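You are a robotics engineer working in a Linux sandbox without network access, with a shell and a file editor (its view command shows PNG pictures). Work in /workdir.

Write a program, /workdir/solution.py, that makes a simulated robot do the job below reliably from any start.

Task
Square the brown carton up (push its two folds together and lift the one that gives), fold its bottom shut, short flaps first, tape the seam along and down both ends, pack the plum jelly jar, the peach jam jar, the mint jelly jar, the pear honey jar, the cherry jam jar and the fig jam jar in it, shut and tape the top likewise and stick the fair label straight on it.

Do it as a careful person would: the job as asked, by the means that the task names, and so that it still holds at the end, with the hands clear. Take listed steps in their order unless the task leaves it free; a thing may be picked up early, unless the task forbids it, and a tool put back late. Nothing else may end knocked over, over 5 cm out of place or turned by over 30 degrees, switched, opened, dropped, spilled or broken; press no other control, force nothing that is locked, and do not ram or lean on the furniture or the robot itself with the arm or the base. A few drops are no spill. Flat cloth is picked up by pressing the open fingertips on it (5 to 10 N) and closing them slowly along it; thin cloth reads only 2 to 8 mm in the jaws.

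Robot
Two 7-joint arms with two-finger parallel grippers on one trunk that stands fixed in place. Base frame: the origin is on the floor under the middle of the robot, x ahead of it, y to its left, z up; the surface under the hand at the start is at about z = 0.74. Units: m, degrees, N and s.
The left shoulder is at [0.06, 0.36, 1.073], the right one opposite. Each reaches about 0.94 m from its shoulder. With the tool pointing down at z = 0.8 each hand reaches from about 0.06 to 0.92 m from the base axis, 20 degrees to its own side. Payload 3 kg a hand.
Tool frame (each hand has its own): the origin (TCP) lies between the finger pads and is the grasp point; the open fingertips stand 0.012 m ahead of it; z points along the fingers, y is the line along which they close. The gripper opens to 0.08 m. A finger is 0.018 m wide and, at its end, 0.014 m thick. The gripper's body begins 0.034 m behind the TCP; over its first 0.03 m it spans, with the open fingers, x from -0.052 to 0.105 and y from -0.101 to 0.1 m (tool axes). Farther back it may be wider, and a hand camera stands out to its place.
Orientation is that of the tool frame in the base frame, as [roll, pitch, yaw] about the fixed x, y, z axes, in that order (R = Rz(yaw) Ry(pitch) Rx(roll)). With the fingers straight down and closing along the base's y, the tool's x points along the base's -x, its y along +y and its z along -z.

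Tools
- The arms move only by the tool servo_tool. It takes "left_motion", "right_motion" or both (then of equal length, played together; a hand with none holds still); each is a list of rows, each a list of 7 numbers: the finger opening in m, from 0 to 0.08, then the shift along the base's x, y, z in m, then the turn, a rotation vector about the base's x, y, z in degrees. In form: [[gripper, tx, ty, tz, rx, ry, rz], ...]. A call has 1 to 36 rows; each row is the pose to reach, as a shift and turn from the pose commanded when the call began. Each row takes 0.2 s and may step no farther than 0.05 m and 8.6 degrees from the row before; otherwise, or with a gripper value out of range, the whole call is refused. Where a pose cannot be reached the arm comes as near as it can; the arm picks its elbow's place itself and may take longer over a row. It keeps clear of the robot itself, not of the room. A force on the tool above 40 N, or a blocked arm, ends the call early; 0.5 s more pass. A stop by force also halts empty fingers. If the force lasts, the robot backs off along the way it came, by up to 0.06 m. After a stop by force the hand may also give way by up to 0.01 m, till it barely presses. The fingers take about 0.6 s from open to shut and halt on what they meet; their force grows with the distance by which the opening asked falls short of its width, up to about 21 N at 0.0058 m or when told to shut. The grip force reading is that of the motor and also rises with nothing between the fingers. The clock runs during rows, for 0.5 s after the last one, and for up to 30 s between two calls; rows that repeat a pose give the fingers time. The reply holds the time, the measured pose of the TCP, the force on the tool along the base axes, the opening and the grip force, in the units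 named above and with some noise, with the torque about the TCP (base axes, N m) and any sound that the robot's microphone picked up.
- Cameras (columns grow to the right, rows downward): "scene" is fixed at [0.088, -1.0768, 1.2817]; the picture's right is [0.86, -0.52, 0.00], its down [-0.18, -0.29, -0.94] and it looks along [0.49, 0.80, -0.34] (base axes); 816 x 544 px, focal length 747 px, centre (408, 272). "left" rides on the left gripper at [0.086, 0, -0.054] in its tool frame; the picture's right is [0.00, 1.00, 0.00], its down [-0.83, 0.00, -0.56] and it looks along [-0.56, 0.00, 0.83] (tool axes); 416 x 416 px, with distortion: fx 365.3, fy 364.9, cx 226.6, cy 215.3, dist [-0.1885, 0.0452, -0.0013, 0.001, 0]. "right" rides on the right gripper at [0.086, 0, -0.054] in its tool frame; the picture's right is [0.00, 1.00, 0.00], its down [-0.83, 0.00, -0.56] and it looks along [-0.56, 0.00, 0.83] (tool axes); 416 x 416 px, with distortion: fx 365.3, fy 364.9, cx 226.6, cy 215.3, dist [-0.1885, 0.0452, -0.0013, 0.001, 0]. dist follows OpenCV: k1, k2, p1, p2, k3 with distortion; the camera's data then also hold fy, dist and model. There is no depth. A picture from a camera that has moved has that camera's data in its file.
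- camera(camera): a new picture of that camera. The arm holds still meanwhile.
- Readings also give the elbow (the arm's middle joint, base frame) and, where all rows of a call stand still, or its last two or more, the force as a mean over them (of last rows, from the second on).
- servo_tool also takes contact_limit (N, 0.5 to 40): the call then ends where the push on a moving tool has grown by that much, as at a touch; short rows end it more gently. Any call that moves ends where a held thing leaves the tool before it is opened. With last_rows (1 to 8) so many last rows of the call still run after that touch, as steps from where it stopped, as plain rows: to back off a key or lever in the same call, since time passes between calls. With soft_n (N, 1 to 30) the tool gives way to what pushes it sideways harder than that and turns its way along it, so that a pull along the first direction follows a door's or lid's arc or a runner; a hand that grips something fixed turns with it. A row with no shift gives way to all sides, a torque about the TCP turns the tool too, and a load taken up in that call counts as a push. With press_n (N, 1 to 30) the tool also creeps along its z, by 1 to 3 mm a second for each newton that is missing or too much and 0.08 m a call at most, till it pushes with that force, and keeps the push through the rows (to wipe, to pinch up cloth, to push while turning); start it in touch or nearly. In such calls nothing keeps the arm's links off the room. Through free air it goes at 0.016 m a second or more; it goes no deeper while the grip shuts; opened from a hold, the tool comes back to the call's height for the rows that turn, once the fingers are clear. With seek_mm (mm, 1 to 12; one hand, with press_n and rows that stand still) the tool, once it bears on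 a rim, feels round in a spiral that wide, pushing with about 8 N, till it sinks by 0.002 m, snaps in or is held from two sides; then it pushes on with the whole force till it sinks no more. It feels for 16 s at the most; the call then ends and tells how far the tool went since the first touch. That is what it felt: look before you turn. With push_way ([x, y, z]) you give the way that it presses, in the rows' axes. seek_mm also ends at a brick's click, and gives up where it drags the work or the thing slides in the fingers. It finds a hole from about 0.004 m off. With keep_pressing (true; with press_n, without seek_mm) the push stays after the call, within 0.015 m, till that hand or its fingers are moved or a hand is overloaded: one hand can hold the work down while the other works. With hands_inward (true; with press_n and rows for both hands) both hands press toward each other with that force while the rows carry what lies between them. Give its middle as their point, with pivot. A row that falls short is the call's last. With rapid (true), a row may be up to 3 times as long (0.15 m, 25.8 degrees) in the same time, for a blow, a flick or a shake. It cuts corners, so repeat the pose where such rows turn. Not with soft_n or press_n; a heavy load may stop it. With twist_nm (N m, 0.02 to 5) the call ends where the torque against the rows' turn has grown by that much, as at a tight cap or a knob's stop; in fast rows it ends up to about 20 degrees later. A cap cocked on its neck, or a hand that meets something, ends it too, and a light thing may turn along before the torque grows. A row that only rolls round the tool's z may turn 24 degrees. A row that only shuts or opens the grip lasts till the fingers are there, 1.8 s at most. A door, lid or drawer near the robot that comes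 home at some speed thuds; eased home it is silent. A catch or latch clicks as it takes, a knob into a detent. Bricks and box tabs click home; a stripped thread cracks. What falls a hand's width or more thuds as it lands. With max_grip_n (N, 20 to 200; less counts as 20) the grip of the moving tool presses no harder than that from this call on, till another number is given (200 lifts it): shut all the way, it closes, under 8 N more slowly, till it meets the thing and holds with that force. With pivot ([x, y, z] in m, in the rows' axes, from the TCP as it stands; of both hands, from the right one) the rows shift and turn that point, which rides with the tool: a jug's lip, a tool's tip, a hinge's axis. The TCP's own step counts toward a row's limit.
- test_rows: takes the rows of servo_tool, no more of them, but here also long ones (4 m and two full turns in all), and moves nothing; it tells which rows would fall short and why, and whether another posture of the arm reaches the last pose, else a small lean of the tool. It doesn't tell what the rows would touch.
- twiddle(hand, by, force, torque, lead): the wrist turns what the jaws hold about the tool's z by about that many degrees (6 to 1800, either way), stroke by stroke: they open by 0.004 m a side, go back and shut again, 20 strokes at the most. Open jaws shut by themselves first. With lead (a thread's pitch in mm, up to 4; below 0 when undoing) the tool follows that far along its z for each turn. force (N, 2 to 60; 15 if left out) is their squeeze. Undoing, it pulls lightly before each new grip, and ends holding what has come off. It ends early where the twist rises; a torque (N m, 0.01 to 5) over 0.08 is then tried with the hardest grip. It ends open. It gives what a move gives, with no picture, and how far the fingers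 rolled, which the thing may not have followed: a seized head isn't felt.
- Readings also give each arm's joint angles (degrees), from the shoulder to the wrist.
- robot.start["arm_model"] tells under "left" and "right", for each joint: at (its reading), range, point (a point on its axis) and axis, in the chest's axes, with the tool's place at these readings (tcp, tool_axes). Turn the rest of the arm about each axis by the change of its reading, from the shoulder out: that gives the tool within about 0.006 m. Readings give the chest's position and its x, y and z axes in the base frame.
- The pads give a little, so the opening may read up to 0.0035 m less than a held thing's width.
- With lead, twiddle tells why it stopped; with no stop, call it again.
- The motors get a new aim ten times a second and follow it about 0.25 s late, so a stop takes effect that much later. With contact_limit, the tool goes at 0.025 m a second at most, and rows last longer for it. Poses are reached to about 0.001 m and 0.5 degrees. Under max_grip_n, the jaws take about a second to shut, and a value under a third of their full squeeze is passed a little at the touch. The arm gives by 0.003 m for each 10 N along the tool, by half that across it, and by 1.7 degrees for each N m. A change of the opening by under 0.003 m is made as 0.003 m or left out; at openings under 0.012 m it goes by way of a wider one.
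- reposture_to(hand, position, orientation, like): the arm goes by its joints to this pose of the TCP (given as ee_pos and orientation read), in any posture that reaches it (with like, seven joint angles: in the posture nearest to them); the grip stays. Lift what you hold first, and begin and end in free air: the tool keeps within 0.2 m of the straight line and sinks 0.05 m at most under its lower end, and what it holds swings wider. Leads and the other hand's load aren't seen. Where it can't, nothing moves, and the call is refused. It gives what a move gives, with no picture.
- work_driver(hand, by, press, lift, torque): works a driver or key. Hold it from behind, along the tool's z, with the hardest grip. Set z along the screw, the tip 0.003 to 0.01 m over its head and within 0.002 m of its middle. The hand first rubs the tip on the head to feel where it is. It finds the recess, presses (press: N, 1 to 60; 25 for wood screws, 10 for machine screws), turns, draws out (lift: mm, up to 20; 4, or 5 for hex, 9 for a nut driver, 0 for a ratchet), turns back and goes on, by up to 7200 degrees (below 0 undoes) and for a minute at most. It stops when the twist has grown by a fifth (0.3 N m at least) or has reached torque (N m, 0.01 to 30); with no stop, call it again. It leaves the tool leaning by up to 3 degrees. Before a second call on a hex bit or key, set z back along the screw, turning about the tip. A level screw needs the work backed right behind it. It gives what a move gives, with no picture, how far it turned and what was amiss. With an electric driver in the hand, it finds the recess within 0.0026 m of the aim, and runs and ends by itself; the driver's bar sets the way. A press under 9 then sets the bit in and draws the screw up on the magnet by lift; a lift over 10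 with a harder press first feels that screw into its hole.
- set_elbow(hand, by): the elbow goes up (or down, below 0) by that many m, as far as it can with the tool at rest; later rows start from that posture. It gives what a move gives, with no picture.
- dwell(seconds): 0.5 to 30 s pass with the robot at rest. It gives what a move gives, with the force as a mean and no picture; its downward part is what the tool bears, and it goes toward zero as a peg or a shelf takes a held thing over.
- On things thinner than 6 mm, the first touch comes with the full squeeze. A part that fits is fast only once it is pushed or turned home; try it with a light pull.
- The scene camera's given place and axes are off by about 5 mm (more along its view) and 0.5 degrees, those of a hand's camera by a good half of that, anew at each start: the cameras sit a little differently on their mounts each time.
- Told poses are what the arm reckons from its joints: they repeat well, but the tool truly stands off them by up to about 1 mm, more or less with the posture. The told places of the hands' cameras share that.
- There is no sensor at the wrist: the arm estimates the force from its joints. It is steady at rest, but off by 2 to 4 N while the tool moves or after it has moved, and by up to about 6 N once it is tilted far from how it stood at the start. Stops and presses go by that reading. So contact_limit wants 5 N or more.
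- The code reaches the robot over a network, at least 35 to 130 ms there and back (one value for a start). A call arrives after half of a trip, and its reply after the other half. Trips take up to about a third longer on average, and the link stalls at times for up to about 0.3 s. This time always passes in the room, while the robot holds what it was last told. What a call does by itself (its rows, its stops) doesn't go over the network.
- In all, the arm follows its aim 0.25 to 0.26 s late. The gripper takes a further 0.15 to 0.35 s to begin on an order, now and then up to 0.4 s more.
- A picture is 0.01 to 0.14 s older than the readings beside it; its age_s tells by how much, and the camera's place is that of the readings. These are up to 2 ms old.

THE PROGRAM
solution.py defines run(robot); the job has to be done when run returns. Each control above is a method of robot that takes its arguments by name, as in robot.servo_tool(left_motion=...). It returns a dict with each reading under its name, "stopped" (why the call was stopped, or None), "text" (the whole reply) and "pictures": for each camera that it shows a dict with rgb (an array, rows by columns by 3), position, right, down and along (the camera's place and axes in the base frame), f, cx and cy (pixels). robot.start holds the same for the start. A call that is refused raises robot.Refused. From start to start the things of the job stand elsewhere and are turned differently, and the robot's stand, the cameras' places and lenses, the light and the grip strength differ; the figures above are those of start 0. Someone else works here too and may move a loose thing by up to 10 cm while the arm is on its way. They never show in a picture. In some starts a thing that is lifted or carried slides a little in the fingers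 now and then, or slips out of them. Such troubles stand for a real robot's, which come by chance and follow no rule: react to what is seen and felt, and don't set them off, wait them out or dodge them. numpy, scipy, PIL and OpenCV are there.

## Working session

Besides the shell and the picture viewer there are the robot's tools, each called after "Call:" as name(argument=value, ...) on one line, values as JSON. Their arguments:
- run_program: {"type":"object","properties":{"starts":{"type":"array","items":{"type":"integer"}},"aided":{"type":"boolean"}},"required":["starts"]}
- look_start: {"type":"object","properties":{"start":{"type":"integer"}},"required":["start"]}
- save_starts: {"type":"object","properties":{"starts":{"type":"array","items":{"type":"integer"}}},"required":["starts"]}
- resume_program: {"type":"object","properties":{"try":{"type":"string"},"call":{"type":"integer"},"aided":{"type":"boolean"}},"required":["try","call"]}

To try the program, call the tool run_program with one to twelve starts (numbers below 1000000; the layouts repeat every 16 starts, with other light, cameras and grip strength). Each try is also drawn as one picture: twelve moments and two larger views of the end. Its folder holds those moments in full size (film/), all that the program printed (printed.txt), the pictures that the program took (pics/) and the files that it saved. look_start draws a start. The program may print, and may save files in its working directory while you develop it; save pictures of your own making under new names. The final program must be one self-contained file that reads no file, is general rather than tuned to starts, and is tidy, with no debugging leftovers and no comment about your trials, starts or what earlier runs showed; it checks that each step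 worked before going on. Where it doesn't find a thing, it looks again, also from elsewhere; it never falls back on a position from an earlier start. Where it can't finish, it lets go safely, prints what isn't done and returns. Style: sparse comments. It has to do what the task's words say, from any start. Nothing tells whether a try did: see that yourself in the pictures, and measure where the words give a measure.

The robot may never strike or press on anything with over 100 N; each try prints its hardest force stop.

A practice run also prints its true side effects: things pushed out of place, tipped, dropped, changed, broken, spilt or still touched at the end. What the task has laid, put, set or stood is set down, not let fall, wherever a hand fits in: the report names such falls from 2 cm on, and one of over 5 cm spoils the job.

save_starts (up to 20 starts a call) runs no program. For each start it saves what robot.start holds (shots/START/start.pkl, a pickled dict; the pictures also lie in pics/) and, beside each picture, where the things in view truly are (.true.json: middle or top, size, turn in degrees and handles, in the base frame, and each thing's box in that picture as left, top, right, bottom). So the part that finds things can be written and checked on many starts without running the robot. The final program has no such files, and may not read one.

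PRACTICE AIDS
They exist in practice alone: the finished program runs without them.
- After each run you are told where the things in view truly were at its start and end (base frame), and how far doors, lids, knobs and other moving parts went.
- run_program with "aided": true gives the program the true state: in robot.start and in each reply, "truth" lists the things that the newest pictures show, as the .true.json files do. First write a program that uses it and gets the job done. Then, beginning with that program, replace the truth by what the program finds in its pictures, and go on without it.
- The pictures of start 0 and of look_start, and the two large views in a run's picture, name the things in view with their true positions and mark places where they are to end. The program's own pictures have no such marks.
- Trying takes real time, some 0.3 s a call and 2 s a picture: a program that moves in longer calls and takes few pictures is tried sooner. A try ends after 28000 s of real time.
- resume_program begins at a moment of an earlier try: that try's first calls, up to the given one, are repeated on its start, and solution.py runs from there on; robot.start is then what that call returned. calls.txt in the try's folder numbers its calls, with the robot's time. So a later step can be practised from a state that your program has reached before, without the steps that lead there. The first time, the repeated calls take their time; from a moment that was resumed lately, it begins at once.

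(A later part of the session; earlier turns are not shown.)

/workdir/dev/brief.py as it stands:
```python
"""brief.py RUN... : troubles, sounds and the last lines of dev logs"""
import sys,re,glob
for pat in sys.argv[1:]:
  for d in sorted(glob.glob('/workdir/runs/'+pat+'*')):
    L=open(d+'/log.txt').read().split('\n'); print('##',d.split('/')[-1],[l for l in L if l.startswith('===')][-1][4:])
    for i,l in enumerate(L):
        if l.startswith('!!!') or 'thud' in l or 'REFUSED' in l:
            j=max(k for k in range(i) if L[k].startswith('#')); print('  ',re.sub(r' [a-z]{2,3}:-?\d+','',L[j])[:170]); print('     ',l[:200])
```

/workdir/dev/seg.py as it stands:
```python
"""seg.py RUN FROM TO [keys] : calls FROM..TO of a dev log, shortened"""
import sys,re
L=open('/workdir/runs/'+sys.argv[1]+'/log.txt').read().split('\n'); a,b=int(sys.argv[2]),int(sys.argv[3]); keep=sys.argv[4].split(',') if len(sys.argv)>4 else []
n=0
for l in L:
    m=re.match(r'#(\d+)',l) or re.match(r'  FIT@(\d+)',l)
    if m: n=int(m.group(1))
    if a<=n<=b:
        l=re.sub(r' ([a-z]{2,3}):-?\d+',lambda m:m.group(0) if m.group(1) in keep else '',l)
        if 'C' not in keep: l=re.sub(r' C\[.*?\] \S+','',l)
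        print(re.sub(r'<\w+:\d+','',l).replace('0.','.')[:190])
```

```bash
cd /workdir
python dev/brief.py 063_start16 063_start18 063_start19 063_start20 063_start22 063_start24 | cut -c1-220
```

```text
## 063_start16 STEP 13 end, after call 540, real 1986 s
   #47 67s park_jars:868 | r [0.662,-0.364,0.896] F[-1,1,1] o0.0000 m58/4 
      !!! TROUBLE in making room round the carton: stopped in row 3 (right hand): the held thing left the tool; the commanded pose is now the measured one
   #310 551s take_jar:846<pack:897 | l [0.757,0.522,0.817] F[2,1,2] o0.0739 m50/2  C[0.663,-0.171,0.787] 172.0/90 
      !!! TROUBLE in packing the jars: stopped in row 1 (left hand): the force on the tool changed by as much as was asked; the commanded pose now lies on the row's line, as far along as the tool got
   #444 802s lay_tape:1150<tape:1139 | r [0.717,-0.423,1.037] F[-1,0,-1] o0.0000 m73/4  C[0.662,-0.171,0.787] 172.0/90
          TEXT heard: thud
   #444 802s lay_tape:1150<tape:1139 | r [0.717,-0.423,1.037] F[-1,0,-1] o0.0000 m73/4  C[0.662,-0.171,0.787] 172.0/90
      !!! TROUBLE in taping the top: stopped in row 5 (right hand): the held thing left the tool; the commanded pose is now the measured one
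## 063_start18 STEP 12 sticking the label on, after call 474, real 1900 s
   #280 518s turn_over:1051 | l [0.693,-0.05,0.808] F[-2,-2,0] o0.0799 m31/2 | r [0.666,-0.245,0.804] F[-1,0,2] o0.0799 m48/2  C[0.669,-0.22,0.787] 172.0/90
      !!! TROUBLE in turning the carton over: stopped in row 9 (left hand): the arm was blocked (hand on something outside); the commanded pose is now the measured one
   #485 907s shut:537<peel_label:1193 | l [0.663,0.267,0.833] F[2,-1,1] o0.0004 m40/5  C[0.662,-0.17,0.787] 173.0/90
      !!! TROUBLE in sticking the label on: stopped in row 1 (left hand): the force on the tool passed its limit at 40 N (the readings are from after the stop); the commanded pose is now the measured one
   #498 928s laid_label:1230<stick_label:1239 | r [0.6,-0.135,1.06] F[0,-1,-1] o0.0799 m62/4  C[0.662,-0.17,0.787] 173.0/90
        #500 REFUSED reposture_to it found no way there; nothing moved
   #498 928s laid_label:1230<stick_label:1239 | r [0.6,-0.135,1.06] F[0,-1,-1] o0.0799 m62/4  C[0.662,-0.17,0.787] 173.0/90
      !!! TROUBLE in sticking the label on: it found no way there; nothing moved
   #513 946s laid_label:1230<stick_label:1239 | r [0.599,-0.136,1.059] F[1,0,0] o0.0799 m62/4  C[0.662,-0.17,0.787] 173.0/90
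        #515 REFUSED reposture_to it found no way there; nothing moved
   #513 946s laid_label:1230<stick_label:1239 | r [0.599,-0.136,1.059] F[1,0,0] o0.0799 m62/4  C[0.662,-0.17,0.787] 173.0/90
      !!! TROUBLE in sticking the label on: it found no way there; nothing moved
   #528 966s laid_label:1230<stick_label:1239 | r [0.599,-0.135,1.06] F[0,-1,0] o0.0799 m62/4  C[0.662,-0.17,0.787] 173.0/90
        #530 REFUSED reposture_to it found no way there; nothing moved
   #528 966s laid_label:1230<stick_label:1239 | r [0.599,-0.135,1.06] F[0,-1,0] o0.0799 m62/4  C[0.662,-0.17,0.787] 173.0/90
      !!! TROUBLE in sticking the label on: it found no way there; nothing moved
## 063_start19 STEP 13 end, after call 501, real 1925 s
   #35 47s shut:537<take_jar:847 | l [0.872,0.166,0.798] F[0,0,0] o0.0000 m32/2  C[0.739,-0.021,0.742] -103.0/0
      !!! TROUBLE in making room round the carton: the fingers missed a jar
   #133 187s open_folds:942<square:965 | l [0.706,0.075,0.755] F[1,2,0] o0.0400 m29/2 | r [0.703,-0.271,0.851] F[0,-2,0] o0.0400 m29/7  C[0.704,-0.043,0.756] -90.0/5
      !!! TROUBLE in squaring the carton: stopped in row 28 (left hand): the force on the tool passed its limit at 40 N (the readings are from after the stop); the commanded pose is now the measured one
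## 063_start20 STEP 6 taping the bottom, after call 201, real 679 s
   #108 147s open_folds:939<square:965 | l [0.702,0.07,0.754] F[-2,1,2] o0.0399 m9/7 q[21,52,3,88,5,37,109] | r [0.705,-0.317,0.757] F[1,-2,0] o0.0395 m39/7  C[0.703,-0.05,0
      !!! TROUBLE in squaring the carton: stopped in row 6 (left hand): the force on the tool passed its limit at 40 N (the readings are from after the stop); the commanded pose is now the measured one
   #122 172s open_folds:939<square:965 | l [0.702,0.07,0.754] F[1,1,2] o0.0395 m10/7 q[22,52,2,88,6,37,109] | r [0.706,-0.317,0.755] F[-1,-1,0] o0.0395 m46/7  C[0.703,-0.05,
      !!! TROUBLE in squaring the carton: stopped in row 6 (left hand): the force on the tool passed its limit at 40 N (the readings are from after the stop); the commanded pose is now the measured one
   #142 211s open_folds:947<square:965 | l [0.707,0.067,0.756] F[-1,1,3] o0.0395 m38/2 | r [0.705,-0.31,0.803] F[1,-2,0] o0.0395 m47/7  C[0.705,-0.056,0.742] -90.0/0
      !!! TROUBLE in squaring the carton: stopped in row 1 (left hand): the force on the tool passed its limit at 40 N (the readings are from after the stop); the commanded pose is now the measured one
   #185 322s fold_short:1017 | l [0.548,-0.078,0.982] F[2,-1,1] o0.0794 m63/4 | r [0.802,-0.118,0.983] F[0,-1,-1] o0.0794 m16/4  C[0.703,-0.17,0.868] -10.0/87
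          TEXT heard: thud
   #219 374s lay_tape:1150<tape:1139 | r [0.807,-0.209,1.12] F[0,-1,-4] o0.0220 m5/4 q[-6,59,16,30,35,99,50]  C[0.729,-0.155,0.859] 7.0/90
      !!! TROUBLE in taping the bottom: right hand out of reach, approached as far as the arm can: row 11 (row 11: the arm is stretched; short by 0.01 m and 2.0 degrees)
   #223 381s reposture:545<let_go:761 | l [0.58,0.32,1.1] F[2,1,2] o0.0508 m53/4 q[-17,-6,21,121,2,65,2]  C[0.724,-0.156,0.859] 8.0/90
        #224 REFUSED reposture_to it found no way there; nothing moved
   #225 385s overlook:803<see_box:822 | l [0.618,0.069,1.222] F[2,1,0] o0.0798 m53/4 | r [0.618,-0.232,1.223] F[1,-2,0] o0.0794 m68/4  C[0.697,-0.122,0.859] 13.0/90
          TEXT heard: thud
   #240 403s scan:778<search:782 | r [0.601,-0.17,1.163] F[2,1,5] o0.0794 m71/4  C[0.697,-0.122,0.859] 13.0/90
      !!! TROUBLE in taping the bottom: stopped in row 9 (left hand): the arm was blocked (hand on something outside); the commanded pose is now the measured one
   #266 440s scan:778<search:782 | r [0.521,-0.449,1.1] F[0,0,0] o0.0794 m43/4  C[0.694,-0.124,0.859] 13.0/90
      !!! TROUBLE in taping the bottom: the tape gun isn't in sight
   #293 475s scan:778<search:782 | r [0.52,-0.45,1.1] F[0,-2,0] o0.0794 m43/4  C[0.688,-0.125,0.859] 13.0/90
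      !!! TROUBLE in taping the bottom: the tape gun isn't in sight
   #320 510s scan:778<search:782 | r [0.521,-0.45,1.1] F[0,-1,0] o0.0794 m43/4  C[0.682,-0.127,0.859] 12.0/90
      !!! TROUBLE in taping the bottom: the tape gun isn't in sight
## 063_start22 STEP 13 end, after call 484, real 1822 s
   #36 48s park_jars:868 | l [0.859,0.125,0.899] F[-1,0,-1] o0.0430 m41/4  C[0.735,-0.015,0.742] -110.0/0
          TEXT heard: thud
   #37 49s put_down:766<park_jars:869 | l [0.858,0.128,0.899] F[1,-1,1] o0.0058 m41/4  C[0.735,-0.015,0.742] -110.0/0
      !!! TROUBLE in making room round the carton: stopped in row 1 (left hand): the held thing left the tool; the commanded pose is now the measured one
## 063_start24 STEP 13 end, after call 466, real 1750 s
   #113 159s open_folds:945<square:965 | r [0.711,-0.299,0.823] F[2,-1,-2] o0.0399 m35/7  C[0.706,-0.056,0.742] -88.0/0
      !!! TROUBLE in squaring the carton: stopped in row 8 (left hand): the force on the tool passed its limit at 40 N (the readings are from after the stop); the commanded pose is now the measured one
```

```bash
cd /workdir; python dev/seg.py 063_start20 104 200 C,lw,rbf,lbf,fbf,bbf | grep -v "let_go\|reposture\|overlook" | cut -c1-215
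```

```text
  FIT@106 [ .7032 -.0506] [-89.6   1.9] share [.9] sd [.3 .4] [.1 .2] err [ .2 -.6] dyaw .4  C[.703,-.05,.742] -9.0/0 bbf:0 fbf:0 lbf:0 lw:2 rbf:-0
#107 145s open_folds:938 | l [.702,.074,.853] F[1,0,2] o.0395 m6/7 q[16,41,8,92,0,44,113] | r [.705,-.322,.856] F[0,-1,-1] o.0395 m37/7  C[.703,-.05,.742] -9.0/0 lbf:0 lw:2 rbf:-0
#108 147s open_folds:939 | l [.702,.07,.754] F[-2,1,2] o.0399 m9/7 q[21,52,3,88,5,37,109] | r [.705,-.317,.757] F[1,-2,0] o.0395 m39/7  C[.703,-.05,.742] -9.0/0 lbf:0 lw:2 rbf:-0
    TEXT stopped in row 6 (left hand): the force on the tool passed its limit at 40 N (the readings are from after the stop); the commanded pose is now the measured one
!!! TROUBLE in squaring the carton: stopped in row 6 (left hand): the force on the tool passed its limit at 40 N (the readings are from after the stop); the commanded pose is now the measure
  FIT@117 [ .7035 -.0505] [-89.5   1.9] share [.92, .92, .25, .33, .25] sd [.2 .3] [.1 .2] err [ .5 -.5] dyaw .5  C[.703,-.05,.742] -9.0/0 bbf:0 fbf:0 lbf:0 lw:2 rbf:-0
  FIT@120 [ .7034 -.0504] [-89.5   1.9] share [.91] sd [.2 .3] [.1 .2] err [ .4 -.4] dyaw .5  C[.703,-.05,.742] -9.0/0 bbf:0 fbf:0 lbf:0 lw:2 rbf:-0
#121 170s open_folds:938 | l [.703,.075,.853] F[3,0,1] o.0395 m8/7 q[19,41,5,92,3,44,111] | r [.706,-.321,.856] F[0,0,1] o.0395 m43/7  C[.703,-.05,.742] -9.0/0 lbf:0 lw:2 rbf:-0
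#122 172s open_folds:939 | l [.702,.07,.754] F[1,1,2] o.0395 m10/7 q[22,52,2,88,6,37,109] | r [.706,-.317,.755] F[-1,-1,0] o.0395 m46/7  C[.703,-.05,.742] -9.0/0 lbf:0 lw:2 rbf:-0
    TEXT stopped in row 6 (left hand): the force on the tool passed its limit at 40 N (the readings are from after the stop); the commanded pose is now the measured one
!!! TROUBLE in squaring the carton: stopped in row 6 (left hand): the force on the tool passed its limit at 40 N (the readings are from after the stop); the commanded pose is now the measure
  FIT@131 [ .7033 -.0513] [-89.5   1.5] share [.84, .84, .25, .42, .25] sd [.3 .3] [.1 .2] err [ .3 -1.3] dyaw .5  C[.703,-.05,.742] -9.0/0 bbf:0 fbf:0 lbf:0 lw:2 rbf:-0
  FIT@134 [ .7033 -.05  ] [-89.6   1.9] share [.9] sd [.3 .3] [.1 .2] err [ .3 -. ] dyaw .4  C[.703,-.05,.742] -9.0/0 bbf:0 fbf:0 lbf:0 lw:2 rbf:-0
#135 194s open_folds:938 | l [.702,.075,.853] F[2,0,1] o.0395 m8/7 q[18,41,5,92,3,45,110] | r [.705,-.321,.856] F[0,-2,0] o.0395 m46/7  C[.703,-.05,.742] -9.0/0 lbf:0 lw:2 rbf:-0
#136 196s open_folds:939 | l [.703,.071,.754] F[0,1,4] o.0395 m10/7 q[21,52,2,88,6,37,108] | r [.705,-.316,.757] F[0,-2,-1] o.0395 m49/7  C[.703,-.05,.742] -9.0/0 lbf:0 lw:2 rbf:-0
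#137 197s open_folds:940 | l [.704,.064,.754] F[1,7,3] o.0395 m10/7 q[22,53,2,87,6,38,109] | r [.705,-.311,.756] F[-1,-9,-1] o.0395 m48/7  C[.704,-.05,.742] -9.0/0 lbf:0 lw:2 rbf:-0
#138 205s open_folds:942 | l [.706,.07,.756] F[-3,13,20] o.0399 m39/2 | r [.704,-.234,.877] F[0,-3,0] o.0395 m37/7  C[.705,-.05,.747] -9.0/2 lbf:0 lw:65 rbf:-0
#139 205s open_folds:942 | l [.706,.07,.756] F[-4,14,22] o.0399 m38/2 | r [.704,-.232,.88] F[0,-3,-1] o.0395 m36/7  C[.705,-.05,.748] -9.0/2 lbf:0 lw:66 rbf:-0
#140 208s wait:541 | l [.706,.07,.756] F[-4,14,22] o.0399 m38/2 | r [.704,-.232,.88] F[0,-3,-1] o.0395 m36/7  C[.705,-.05,.748] -9.0/2 lbf:0 lw:66 rbf:-0
#141 210s open_folds:945 | r [.704,-.311,.804] F[1,-1,0] o.0395 m47/7  C[.705,-.049,.746] -9.0/2 lbf:0 lw:24 rbf:-0
#142 211s open_folds:947 | l [.707,.067,.756] F[-1,1,3] o.0395 m38/2 | r [.705,-.31,.803] F[1,-2,0] o.0395 m47/7  C[.705,-.056,.742] -9.0/0 lbf:0 lw:24 rbf:-0
    TEXT stopped in row 1 (left hand): the force on the tool passed its limit at 40 N (the readings are from after the stop); the commanded pose is now the measured one
!!! TROUBLE in squaring the carton: stopped in row 1 (left hand): the force on the tool passed its limit at 40 N (the readings are from after the stop); the commanded pose is now the measure
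  FIT@151 [ .7055 -.0566] [-9.   22.9] share [.92, .91, .32, .92, .32] sd [.3 .3] [.1 .2] err [ .5 -.6] dyaw -.0  C[.705,-.056,.742] -9.0/0 bbf:0 fbf:0 lbf:0 lw:24 rbf:-0
#152 232s overbend:954 | l [.535,.062,.96] F[2,0,2] o.0696 m39/4 | r [.705,-.319,.985] F[0,-2,0] o.0395 m37/7  C[.705,-.056,.742] -9.0/0 bbf:0 lbf:0 rbf:-0
#153 236s overbend:955 | l [.587,-.088,.762] F[1,-1,1] o.0696 m2/7 q[-9,81,63,107,-148,80,117] | r [.706,-.32,.785] F[0,-1,-1] o.0395 m44/7  C[.705,-.056,.742] -9.0/0 bbf:0 fbf:0 lbf:0 rbf:-
#154 237s overbend:956 | l [.588,-.089,.758] F[2,-1,16] o.0696 m1/7 q[-8,81,63,107,-149,80,118]  C[.705,-.056,.742] -9.0/0 bbf:0 fbf:-0 lbf:0 rbf:-0
#155 242s overbend:957 | r [.705,-.083,.848] F[0,-2,1] o.0395 m20/7  C[.705,-.055,.742] -9.0/0 fbf:-0 rbf:-0
#156 254s wait:541 | l [.588,-.089,.758] F[2,0,16] o.0696 m1/7 q[-8,81,63,107,-149,80,118] | r [.705,-.083,.848] F[0,-2,0] o.0395 m20/7  C[.705,-.055,.742] -9.0/0 fbf:-0 rbf:-0
#157 259s overbend:959 | r [.706,-.249,.987] F[0,-2,-1] o.0395 m31/7  C[.705,-.055,.742] -9.0/0 bbf:0 fbf:-0 lbf:0 lw:92 rbf:-0
#158 260s overbend:960 | l [.527,-.088,.797] F[1,1,0] o.0696 m0/7 q[-11,79,68,119,-145,88,119]  C[.705,-.055,.742] -9.0/0 bbf:0 fbf:-0 lbf:0 rbf:-0
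#159 262s overbend:961 | l [.536,.062,.959] F[1,3,2] o.0696 m21/2  C[.705,-.055,.742] -9.0/0 bbf:0 lbf:0 lw:92 rbf:-0
  FIT@162 [ .7045 -.0557] [-89.7  92.2] share [.88, .89] sd [.2 .3] [.1 .2] err [-.5 -.7] dyaw .3  C[.705,-.055,.742] -9.0/0 bbf:0 fbf:-0 lbf:0 lw:92 rbf:-0
#163 269s wait:541 | l [.601,.044,1.133] F[2,1,1] o.0798 m28/2 | r [.6,-.257,1.133] F[1,-1,0] o.0794 m62/4  C[.705,-.055,.742] -9.0/0 bbf:0 lbf:0 lw:92 rbf:-0
=== STEP 3 standing it bottom up, after call 163, real 504 s
  FIT@166 [ .7045 -.0556] [-89.7  92.3] share [.9] sd [.2 .3] [.1 .2] err [-.5 -.6] dyaw .3  C[.705,-.055,.742] -9.0/0 bbf:0 fbf:-0 lbf:0 lw:92 rbf:-0
#167 273s stand_up:979 | l [.479,.18,1.02] F[2,0,-1] o.0598 m16/2 | r [.58,-.45,1.1] F[0,-1,-1] o.0794 m54/4  C[.705,-.055,.742] -9.0/0 bbf:0 fbf:-0 lbf:0 lw:92
#169 280s stand_up:981 | l [.604,-.05,.899] F[0,1,1] o.0598 m44/5  C[.705,-.055,.742] -9.0/0 bbf:0 fbf:-0 lbf:0 lw:92 rbf:-0
#170 281s shut:537 | l [.604,-.05,.899] F[0,1,3] o.0032 m44/5  C[.703,-.055,.742] -9.0/1 bbf:-6 fbf:-0 lbf:0 lw:92 rbf:-0
#171 288s stand_up:983 | l [.691,-.024,1.02] F[1,0,-1] o.0032 m46/4  C[.66,-.171,.917] -8.0/90 bbf:-2 fbf:-0 lbf:0 lw:85 rbf:-0
#172 289s release_flap:989 | l [.69,-.024,.975] F[1,0,0] o.0032 m50/4  C[.66,-.171,.872] -8.0/90 bbf:-2 fbf:-0 lbf:0 lw:85 rbf:-0
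#173 291s lower:524 | l [.69,-.024,.962] F[2,1,4] o.0032 m50/4  C[.659,-.171,.859] -8.0/90 bbf:-2 fbf:-0 lbf:0 lw:85 rbf:-0
#174 294s release_flap:991 | l [.69,-.024,.963] F[2,0,0] o.0497 m50/4  C[.659,-.171,.859] -8.0/90 bbf:-2 fbf:-0 lbf:0 lw:85 rbf:-0
#175 294s release_flap:992 | l [.69,-.023,1.051] F[2,0,1] o.0497 m43/4  C[.659,-.171,.859] -8.0/90 bbf:-2 fbf:-0 lbf:0 lw:85 rbf:-0
#177 298s wait:541 | l [.586,.126,1.223] F[1,1,1] o.0497 m68/4 | r [.58,-.45,1.1] F[1,-2,0] o.0794 m54/4  C[.659,-.171,.859] -8.0/90 bbf:-2 fbf:-0 lbf:0 lw:85 rbf:-0
=== STEP 4 folding the short bottom flaps, after call 177, real 568 s
  FIT@180 [ .6754 -.098 ] [-8.  85.4  1.4 -.2  .   1.2] share [.87, .7, .69] sd [.3 .3] [.2 .3 .4 .4 .5 .4] err [.2 .5] dyaw .0  C[.659,-.171,.859] -8.0/90 bbf:-2 fbf:-0 lbf:0 lw:85 rbf:-0
#181 303s fold_short:1013 | l [.507,-.073,1.014] F[2,0,1] o.0794 m69/4 | r [.843,-.123,1.013] F[1,-1,0] o.0794 m31/4  C[.659,-.171,.859] -8.0/90 bbf:-2 fbf:-0 lbf:0 lw:85 rbf:-0
#182 308s fold_short:1014 | l [.553,-.079,.911] F[8,0,18] o.0801 m60/6 | r [.799,-.117,.911] F[-10,-3,20] o.0801 m22/4  C[.66,-.17,.859] -1.0/90 fbf:-1 lbf:86 lw:87 rbf:86
#183 310s fold_short:1015 | l [.549,-.079,.87] F[4,1,3] o.0798 m58/6 | r [.801,-.116,.868] F[-1,0,3] o.0798 m25/4  C[.66,-.171,.859] -1.0/90 lbf:156 lw:87 rbf:155
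#184 320s wait:541 | l [.549,-.079,.869] F[3,0,3] o.0798 m58/6 | r [.802,-.117,.868] F[-1,0,3] o.0798 m25/4  C[.66,-.171,.859] -1.0/90 lbf:156 lw:87 rbf:156
#185 322s fold_short:1017 | l [.548,-.078,.982] F[2,-1,1] o.0794 m63/4 | r [.802,-.118,.983] F[0,-1,-1] o.0794 m16/4  C[.703,-.17,.868] -1.0/87 bbf:-1 fbf:-2 lbf:109 lw:92 rbf:111
    TEXT heard: thud
  FIT@188 [ .7233 -.0811] [ 7.  87.8 9.  9.  -.1 -.2] share [.87, .88, .73] sd [.2 .3] [.2 .2 8.  8.  .6 .5] err [-.5 -.1] dyaw .0  C[.73,-.155,.859] 7.0/90 bbf:-1 fbf:-1 lbf:94 lw:87 rbf:94
#189 326s wait:541 | l [.569,.052,1.223] F[2,-1,1] o.0794 m63/4 | r [.57,-.248,1.224] F[0,-2,-1] o.0794 m69/4  C[.73,-.155,.859] 7.0/90 bbf:-1 fbf:-1 lbf:94 lw:87 rbf:94
=== STEP 5 folding the long bottom flaps, after call 189, real 627 s
  FIT@192 [ .7234 -.0813] [ 7.1 87.7 9.  9.   .3  .4] share [.87, .58] sd [.2 .3] [.2 .2 8.  8.  .5 .5] err [-.5 -.4] dyaw .1  C[.73,-.155,.859] 7.0/90 bbf:-1 fbf:-1 lbf:94 lw:87 rbf:94
#193 331s fold_long:1023 | l [.71,.017,.972] F[2,1,0] o.0595 m65/4 | r [.736,-.18,.972] F[1,-1,0] o.0595 m65/4  C[.73,-.155,.859] 7.0/90 bbf:-1 fbf:-1 lbf:94 lw:87 rbf:94
#194 336s fold_long:1024 | l [.722,-.054,.932] F[-3,9,8] o.0598 m54/2 | r [.728,-.109,.932] F[0,-11,7] o.0598 m61/2  C[.73,-.155,.859] 7.0/90 bbf:78 fbf:76 lbf:94 lw:87 rbf:94
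#195 337s fold_long:1025 | l [.722,-.054,.924] F[-3,11,8] o.0598 m54/2 | r [.728,-.108,.925] F[1,-12,7] o.0595 m61/2  C[.73,-.155,.859] 7.0/90 bbf:87 fbf:86 lbf:94 lw:87 rbf:94
#196 344s wait:541 | l [.722,-.054,.924] F[-2,10,8] o.0598 m54/2 | r [.728,-.108,.924] F[2,-12,6] o.0595 m61/2  C[.73,-.155,.859] 7.0/90 bbf:88 fbf:87 lbf:94 lw:87 rbf:94
#197 347s fold_long:1027 | l [.718,-.031,1.067] F[2,-1,0] o.0595 m52/4 | r [.73,-.131,1.066] F[1,-2,-1] o.0595 m58/4  C[.73,-.155,.859] 7.0/90 bbf:51 fbf:50 lbf:94 lw:87 rbf:94
  FIT@200 [ .7232 -.0811] [ 7.5 87.6 9.  9.  51.1 5.2] share [.97, .97] sd [.2 .3] [.2 .2 8.  8.  .7 .7] err [-.3 -.1] dyaw .5  C[.73,-.155,.859] 7.0/90 bbf:51 fbf:50 lbf:94 lw:87 rbf:94
```

```bash
cd /workdir; for s in 16 17 18 19 22 24; do echo $s; grep -h "open_folds\|TEXT stopped" runs/063_start$s/log.txt | grep -A1 open_folds | grep -v "^--" | sed -E 's/<square:[0-9]+//; s/ [a-z]{3}:-?[0-9]+//g; s/ (bw|rw):-?[0-9]+//g; s/0\./\./g; s/ o\.0[0-9]+//g; s/open_folds//' | cut -c1-170 | grep -v ":938"; done
```

```text
16
#132 187s :939 | l [.702,.073,.753] F[1,0,1] m11/7 q[22,52,2,88,7,37,107] | r [.703,-.314,.756] F[1,1,0] m37/7  C[.704,-.045,.742] -9.0/0 lw:2
#133 188s :940 | l [.703,.067,.753] F[1,10,1] m10/7 q[23,53,1,87,7,38,108] | r [.703,-.308,.756] F[0,-8,2] m36/7  C[.704,-.047,.742] -9.0/0 lw:2
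#134 196s :942 | l [.706,.072,.755] F[-2,13,16] m39/2 | r [.703,-.235,.879] F[0,-3,2] m27/7  C[.705,-.047,.746] -9.0/3 lw:63
#135 197s :942 | l [.706,.072,.755] F[-3,14,16] m38/2 | r [.703,-.23,.881] F[0,-3,2] m27/7  C[.705,-.047,.746] -9.0/3 lw:65
#136 199s wait:541<:944 | l [.706,.072,.755] F[-3,15,16] m38/2 | r [.703,-.23,.881] F[0,-3,2] m27/7  C[.705,-.047,.746] -9.0/3 lw:65
#137 202s :945 | r [.703,-.309,.803] F[-1,0,1] m36/7  C[.705,-.054,.745] -9.0/2 lw:23
#138 204s :947 | l [.703,.1,.95] F[0,2,1] m19/7 | r [.703,-.325,.953] F[0,1,0] m35/7  C[.705,-.054,.742] -9.0/0 lw:23
    TEXT stopped in row 1 (left hand): the force on the tool changed by as much as was asked; the commanded pose now lies on the row's line, as far along as the tool got
17
#108 146s :939 | l [.7,.071,.753] F[0,1,-2] m25/2 | r [.698,-.315,.756] F[1,0,1] m38/7  C[.7,-.049,.742] -9.0/0 lw:2
#109 147s :940 | l [.701,.066,.753] F[0,10,0] m25/2 | r [.699,-.309,.756] F[0,-9,2] m37/7  C[.701,-.049,.742] -9.0/0 lw:2
#110 155s :942 | l [.704,.071,.755] F[-3,9,16] m27/3 | r [.699,-.235,.88] F[1,-5,7] m28/7  C[.702,-.048,.746] -9.0/3 lw:63
#111 156s :942 | l [.703,.071,.755] F[-1,11,14] m25/3 | r [.699,-.232,.882] F[0,-4,6] m28/7  C[.702,-.048,.746] -9.0/3 lw:64
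#112 158s wait:541<:944 | l [.703,.071,.755] F[-2,11,15] m25/3 | r [.7,-.232,.882] F[0,-4,6] m28/7  C[.702,-.048,.746] -9.0/3 lw:64
#113 161s :945 | r [.698,-.309,.802] F[0,0,2] m37/7  C[.702,-.049,.746] -9.0/2 lw:24
#114 163s :947 | l [.7,.098,.951] F[2,-1,0] m45/7 | r [.698,-.326,.952] F[-2,0,1] m35/7  C[.702,-.048,.742] -9.0/0 lw:24
    TEXT stopped in row 19 (right hand): the force on the tool changed by as much as was asked; the commanded pose now lies on the row's line, as far along as the tool go
18
#108 151s :939 | l [.701,.073,.753] F[-2,-2,4] m10/7 q[21,52,3,89,6,37,109] | r [.703,-.314,.756] F[0,0,2] m39/7  C[.701,-.048,.742] -9.0/0 lw:2
#109 152s :940 | l [.701,.066,.753] F[1,8,2] m9/7 q[22,52,2,88,6,37,109] | r [.703,-.309,.756] F[0,-10,0] m39/7  C[.701,-.048,.742] -9.0/0 lw:2
#110 160s :942 | l [.704,.072,.756] F[-4,10,17] m40/2 | r [.703,-.235,.88] F[0,-6,6] m29/7  C[.702,-.048,.746] -9.0/3 lw:63
#111 161s :942 | l [.704,.069,.756] F[-2,9,18] m39/2 | r [.703,-.231,.883] F[0,-6,6] m29/7  C[.702,-.05,.746] -9.0/3 lw:66
#112 164s wait:541<:944 | l [.704,.069,.756] F[-3,10,18] m39/2 | r [.703,-.232,.883] F[0,-6,6] m29/7  C[.702,-.05,.746] -9.0/3 lw:65
#113 166s :945 | r [.702,-.308,.804] F[0,-2,2] m38/7  C[.702,-.05,.746] -9.0/2 lw:24
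#114 168s :947 | l [.7,.1,.951] F[-1,-1,-1] m20/7 | r [.703,-.325,.952] F[0,-1,2] m36/7  C[.702,-.05,.742] -9.0/0 lw:24
    TEXT stopped in row 9 (left hand): the arm was blocked (hand on something outside); the commanded pose is now the measured one
19
#131 180s :939 | l [.703,.072,.754] F[0,1,1] m22/2 | r [.703,-.314,.755] F[2,1,2] m34/7  C[.703,-.046,.742] -9.0/0 lw:2
#132 181s :940 | l [.703,.067,.754] F[1,10,0] m22/2 | r [.703,-.308,.754] F[2,-7,0] m33/7  C[.703,-.047,.742] -9.0/0 lw:2
#133 187s :942 | l [.706,.075,.755] F[1,2,0] m29/2 | r [.703,-.271,.851] F[0,-2,0] m29/7  C[.704,-.043,.756] -9.0/5 lw:33
    TEXT stopped in row 28 (left hand): the force on the tool passed its limit at 40 N (the readings are from after the stop); the commanded pose is now the measured one
#147 212s :939 | l [.704,.075,.754] F[0,0,1] m10/7 q[21,52,3,88,6,37,108] | r [.706,-.312,.756] F[0,1,2] m46/7  C[.704,-.045,.742] -9.0/0 lw:10
#148 213s :940 | l [.704,.067,.754] F[1,5,0] m10/7 q[22,53,2,87,6,38,109] | r [.706,-.304,.757] F[0,-4,2] m45/7  C[.705,-.048,.742] -9.0/0 lw:10
#149 221s :942 | l [.707,.071,.755] F[-1,9,15] m38/2 | r [.706,-.231,.877] F[1,-2,1] m34/7  C[.707,-.049,.754] -9.0/2 lw:61
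#150 222s :942 | l [.707,.072,.755] F[0,7,14] m38/2 | r [.705,-.228,.88] F[0,-1,0] m34/7  C[.707,-.048,.755] -9.0/2 lw:62
#151 224s wait:541<:944 | l [.707,.072,.755] F[0,9,14] m38/2 | r [.705,-.228,.88] F[0,-1,1] m34/7  C[.707,-.048,.755] -9.0/2 lw:62
#152 227s :945 | r [.706,-.307,.804] F[1,1,1] m44/7  C[.705,-.051,.746] -89.0/2 lw:23
#153 228s :947 | l [.704,.102,.951] F[1,1,-1] m18/7 | r [.707,-.324,.953] F[1,1,0] m40/7  C[.705,-.05,.742] -89.0/0 lw:23
22
#133 190s :939 | l [.702,.072,.753] F[1,-1,0] m23/2 | r [.696,-.314,.756] F[2,1,0] m36/7  C[.701,-.048,.742] -91.0/0 lw:2
#134 191s :940 | l [.702,.066,.753] F[1,5,-1] m22/2 | r [.697,-.308,.756] F[2,-4,-2] m34/7  C[.701,-.048,.742] -91.0/0 lw:2
#135 199s :942 | l [.705,.073,.755] F[1,12,16] m31/3 | r [.697,-.234,.877] F[3,1,0] m26/7  C[.703,-.046,.748] -91.0/2 lw:62
#136 200s :942 | l [.705,.073,.755] F[0,12,16] m30/3 | r [.697,-.23,.88] F[0,0,-1] m25/7  C[.702,-.046,.748] -91.0/2 lw:65
#137 203s wait:541<:944 | l [.705,.073,.755] F[0,12,17] m30/3 | r [.697,-.23,.88] F[0,0,-1] m25/7  C[.702,-.046,.748] -91.0/2 lw:65
#138 205s :945 | r [.696,-.31,.804] F[1,2,1] m35/7  C[.701,-.049,.742] -91.0/0 lw:23
#139 207s :947 | l [.702,.1,.95] F[1,-1,-1] m45/2 | r [.696,-.326,.954] F[0,2,-1] m33/7  C[.701,-.049,.742] -91.0/0 lw:23
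    TEXT stopped in row 19 (right hand): the force on the tool changed by as much as was asked; the commanded pose now lies on the row's line, as far along as the tool go
24
#108 145s :939 | l [.7,.07,.753] F[1,0,-1] m10/7 q[23,52,1,89,8,37,109] | r [.712,-.317,.756] F[3,1,-1] m38/7  C[.703,-.052,.742] -88.0/0 lw:2
#109 146s :940 | l [.701,.063,.753] F[1,7,-1] m9/7 q[24,53,0,88,8,38,110] | r [.711,-.311,.756] F[0,-6,-1] m37/7  C[.703,-.051,.742] -88.0/0 lw:2
#110 154s :942 | l [.703,.068,.755] F[0,12,12] m39/2 | r [.71,-.238,.879] F[4,-5,2] m28/7  C[.705,-.051,.746] -89.0/3 lw:63
#111 155s :942 | l [.703,.069,.755] F[1,10,13] m39/2 | r [.71,-.234,.881] F[4,-5,2] m28/7  C[.706,-.051,.746] -89.0/3 lw:65
#112 157s wait:541<:944 | l [.703,.069,.755] F[1,11,13] m39/2 | r [.71,-.234,.881] F[4,-4,2] m28/7  C[.706,-.051,.746] -89.0/3 lw:65
#113 159s :945 | r [.711,-.299,.823] F[2,-1,-2] m35/7  C[.706,-.056,.742] -88.0/0 lw:24
    TEXT stopped in row 8 (left hand): the force on the tool passed its limit at 40 N (the readings are from after the stop); the commanded pose is now the measured one
```

```bash
cd /workdir; ls; wc -l src/*.py dev/*.py
```

```text
__pycache__
dev
pics
runs
shots
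solution.py
src
start0
v
    64 src/a_geo.py
   121 src/b_see.py
   250 src/c_fit.py
   119 src/d_arms.py
   157 src/e_poses.py
   582 src/f_job.py
    19 dev/T.py
   147 dev/base.py
     8 dev/brief.py
    10 dev/build.py
    37 dev/cam.py
    84 dev/dbg.py
    72 dev/dry.py
    15 dev/e1.py
    28 dev/feas.py
    13 dev/gunh.py
    46 dev/kin.py
    30 dev/mock.py
    16 dev/mont.py
    11 dev/seg.py
   338 dev/steps.py
  2167 total
```

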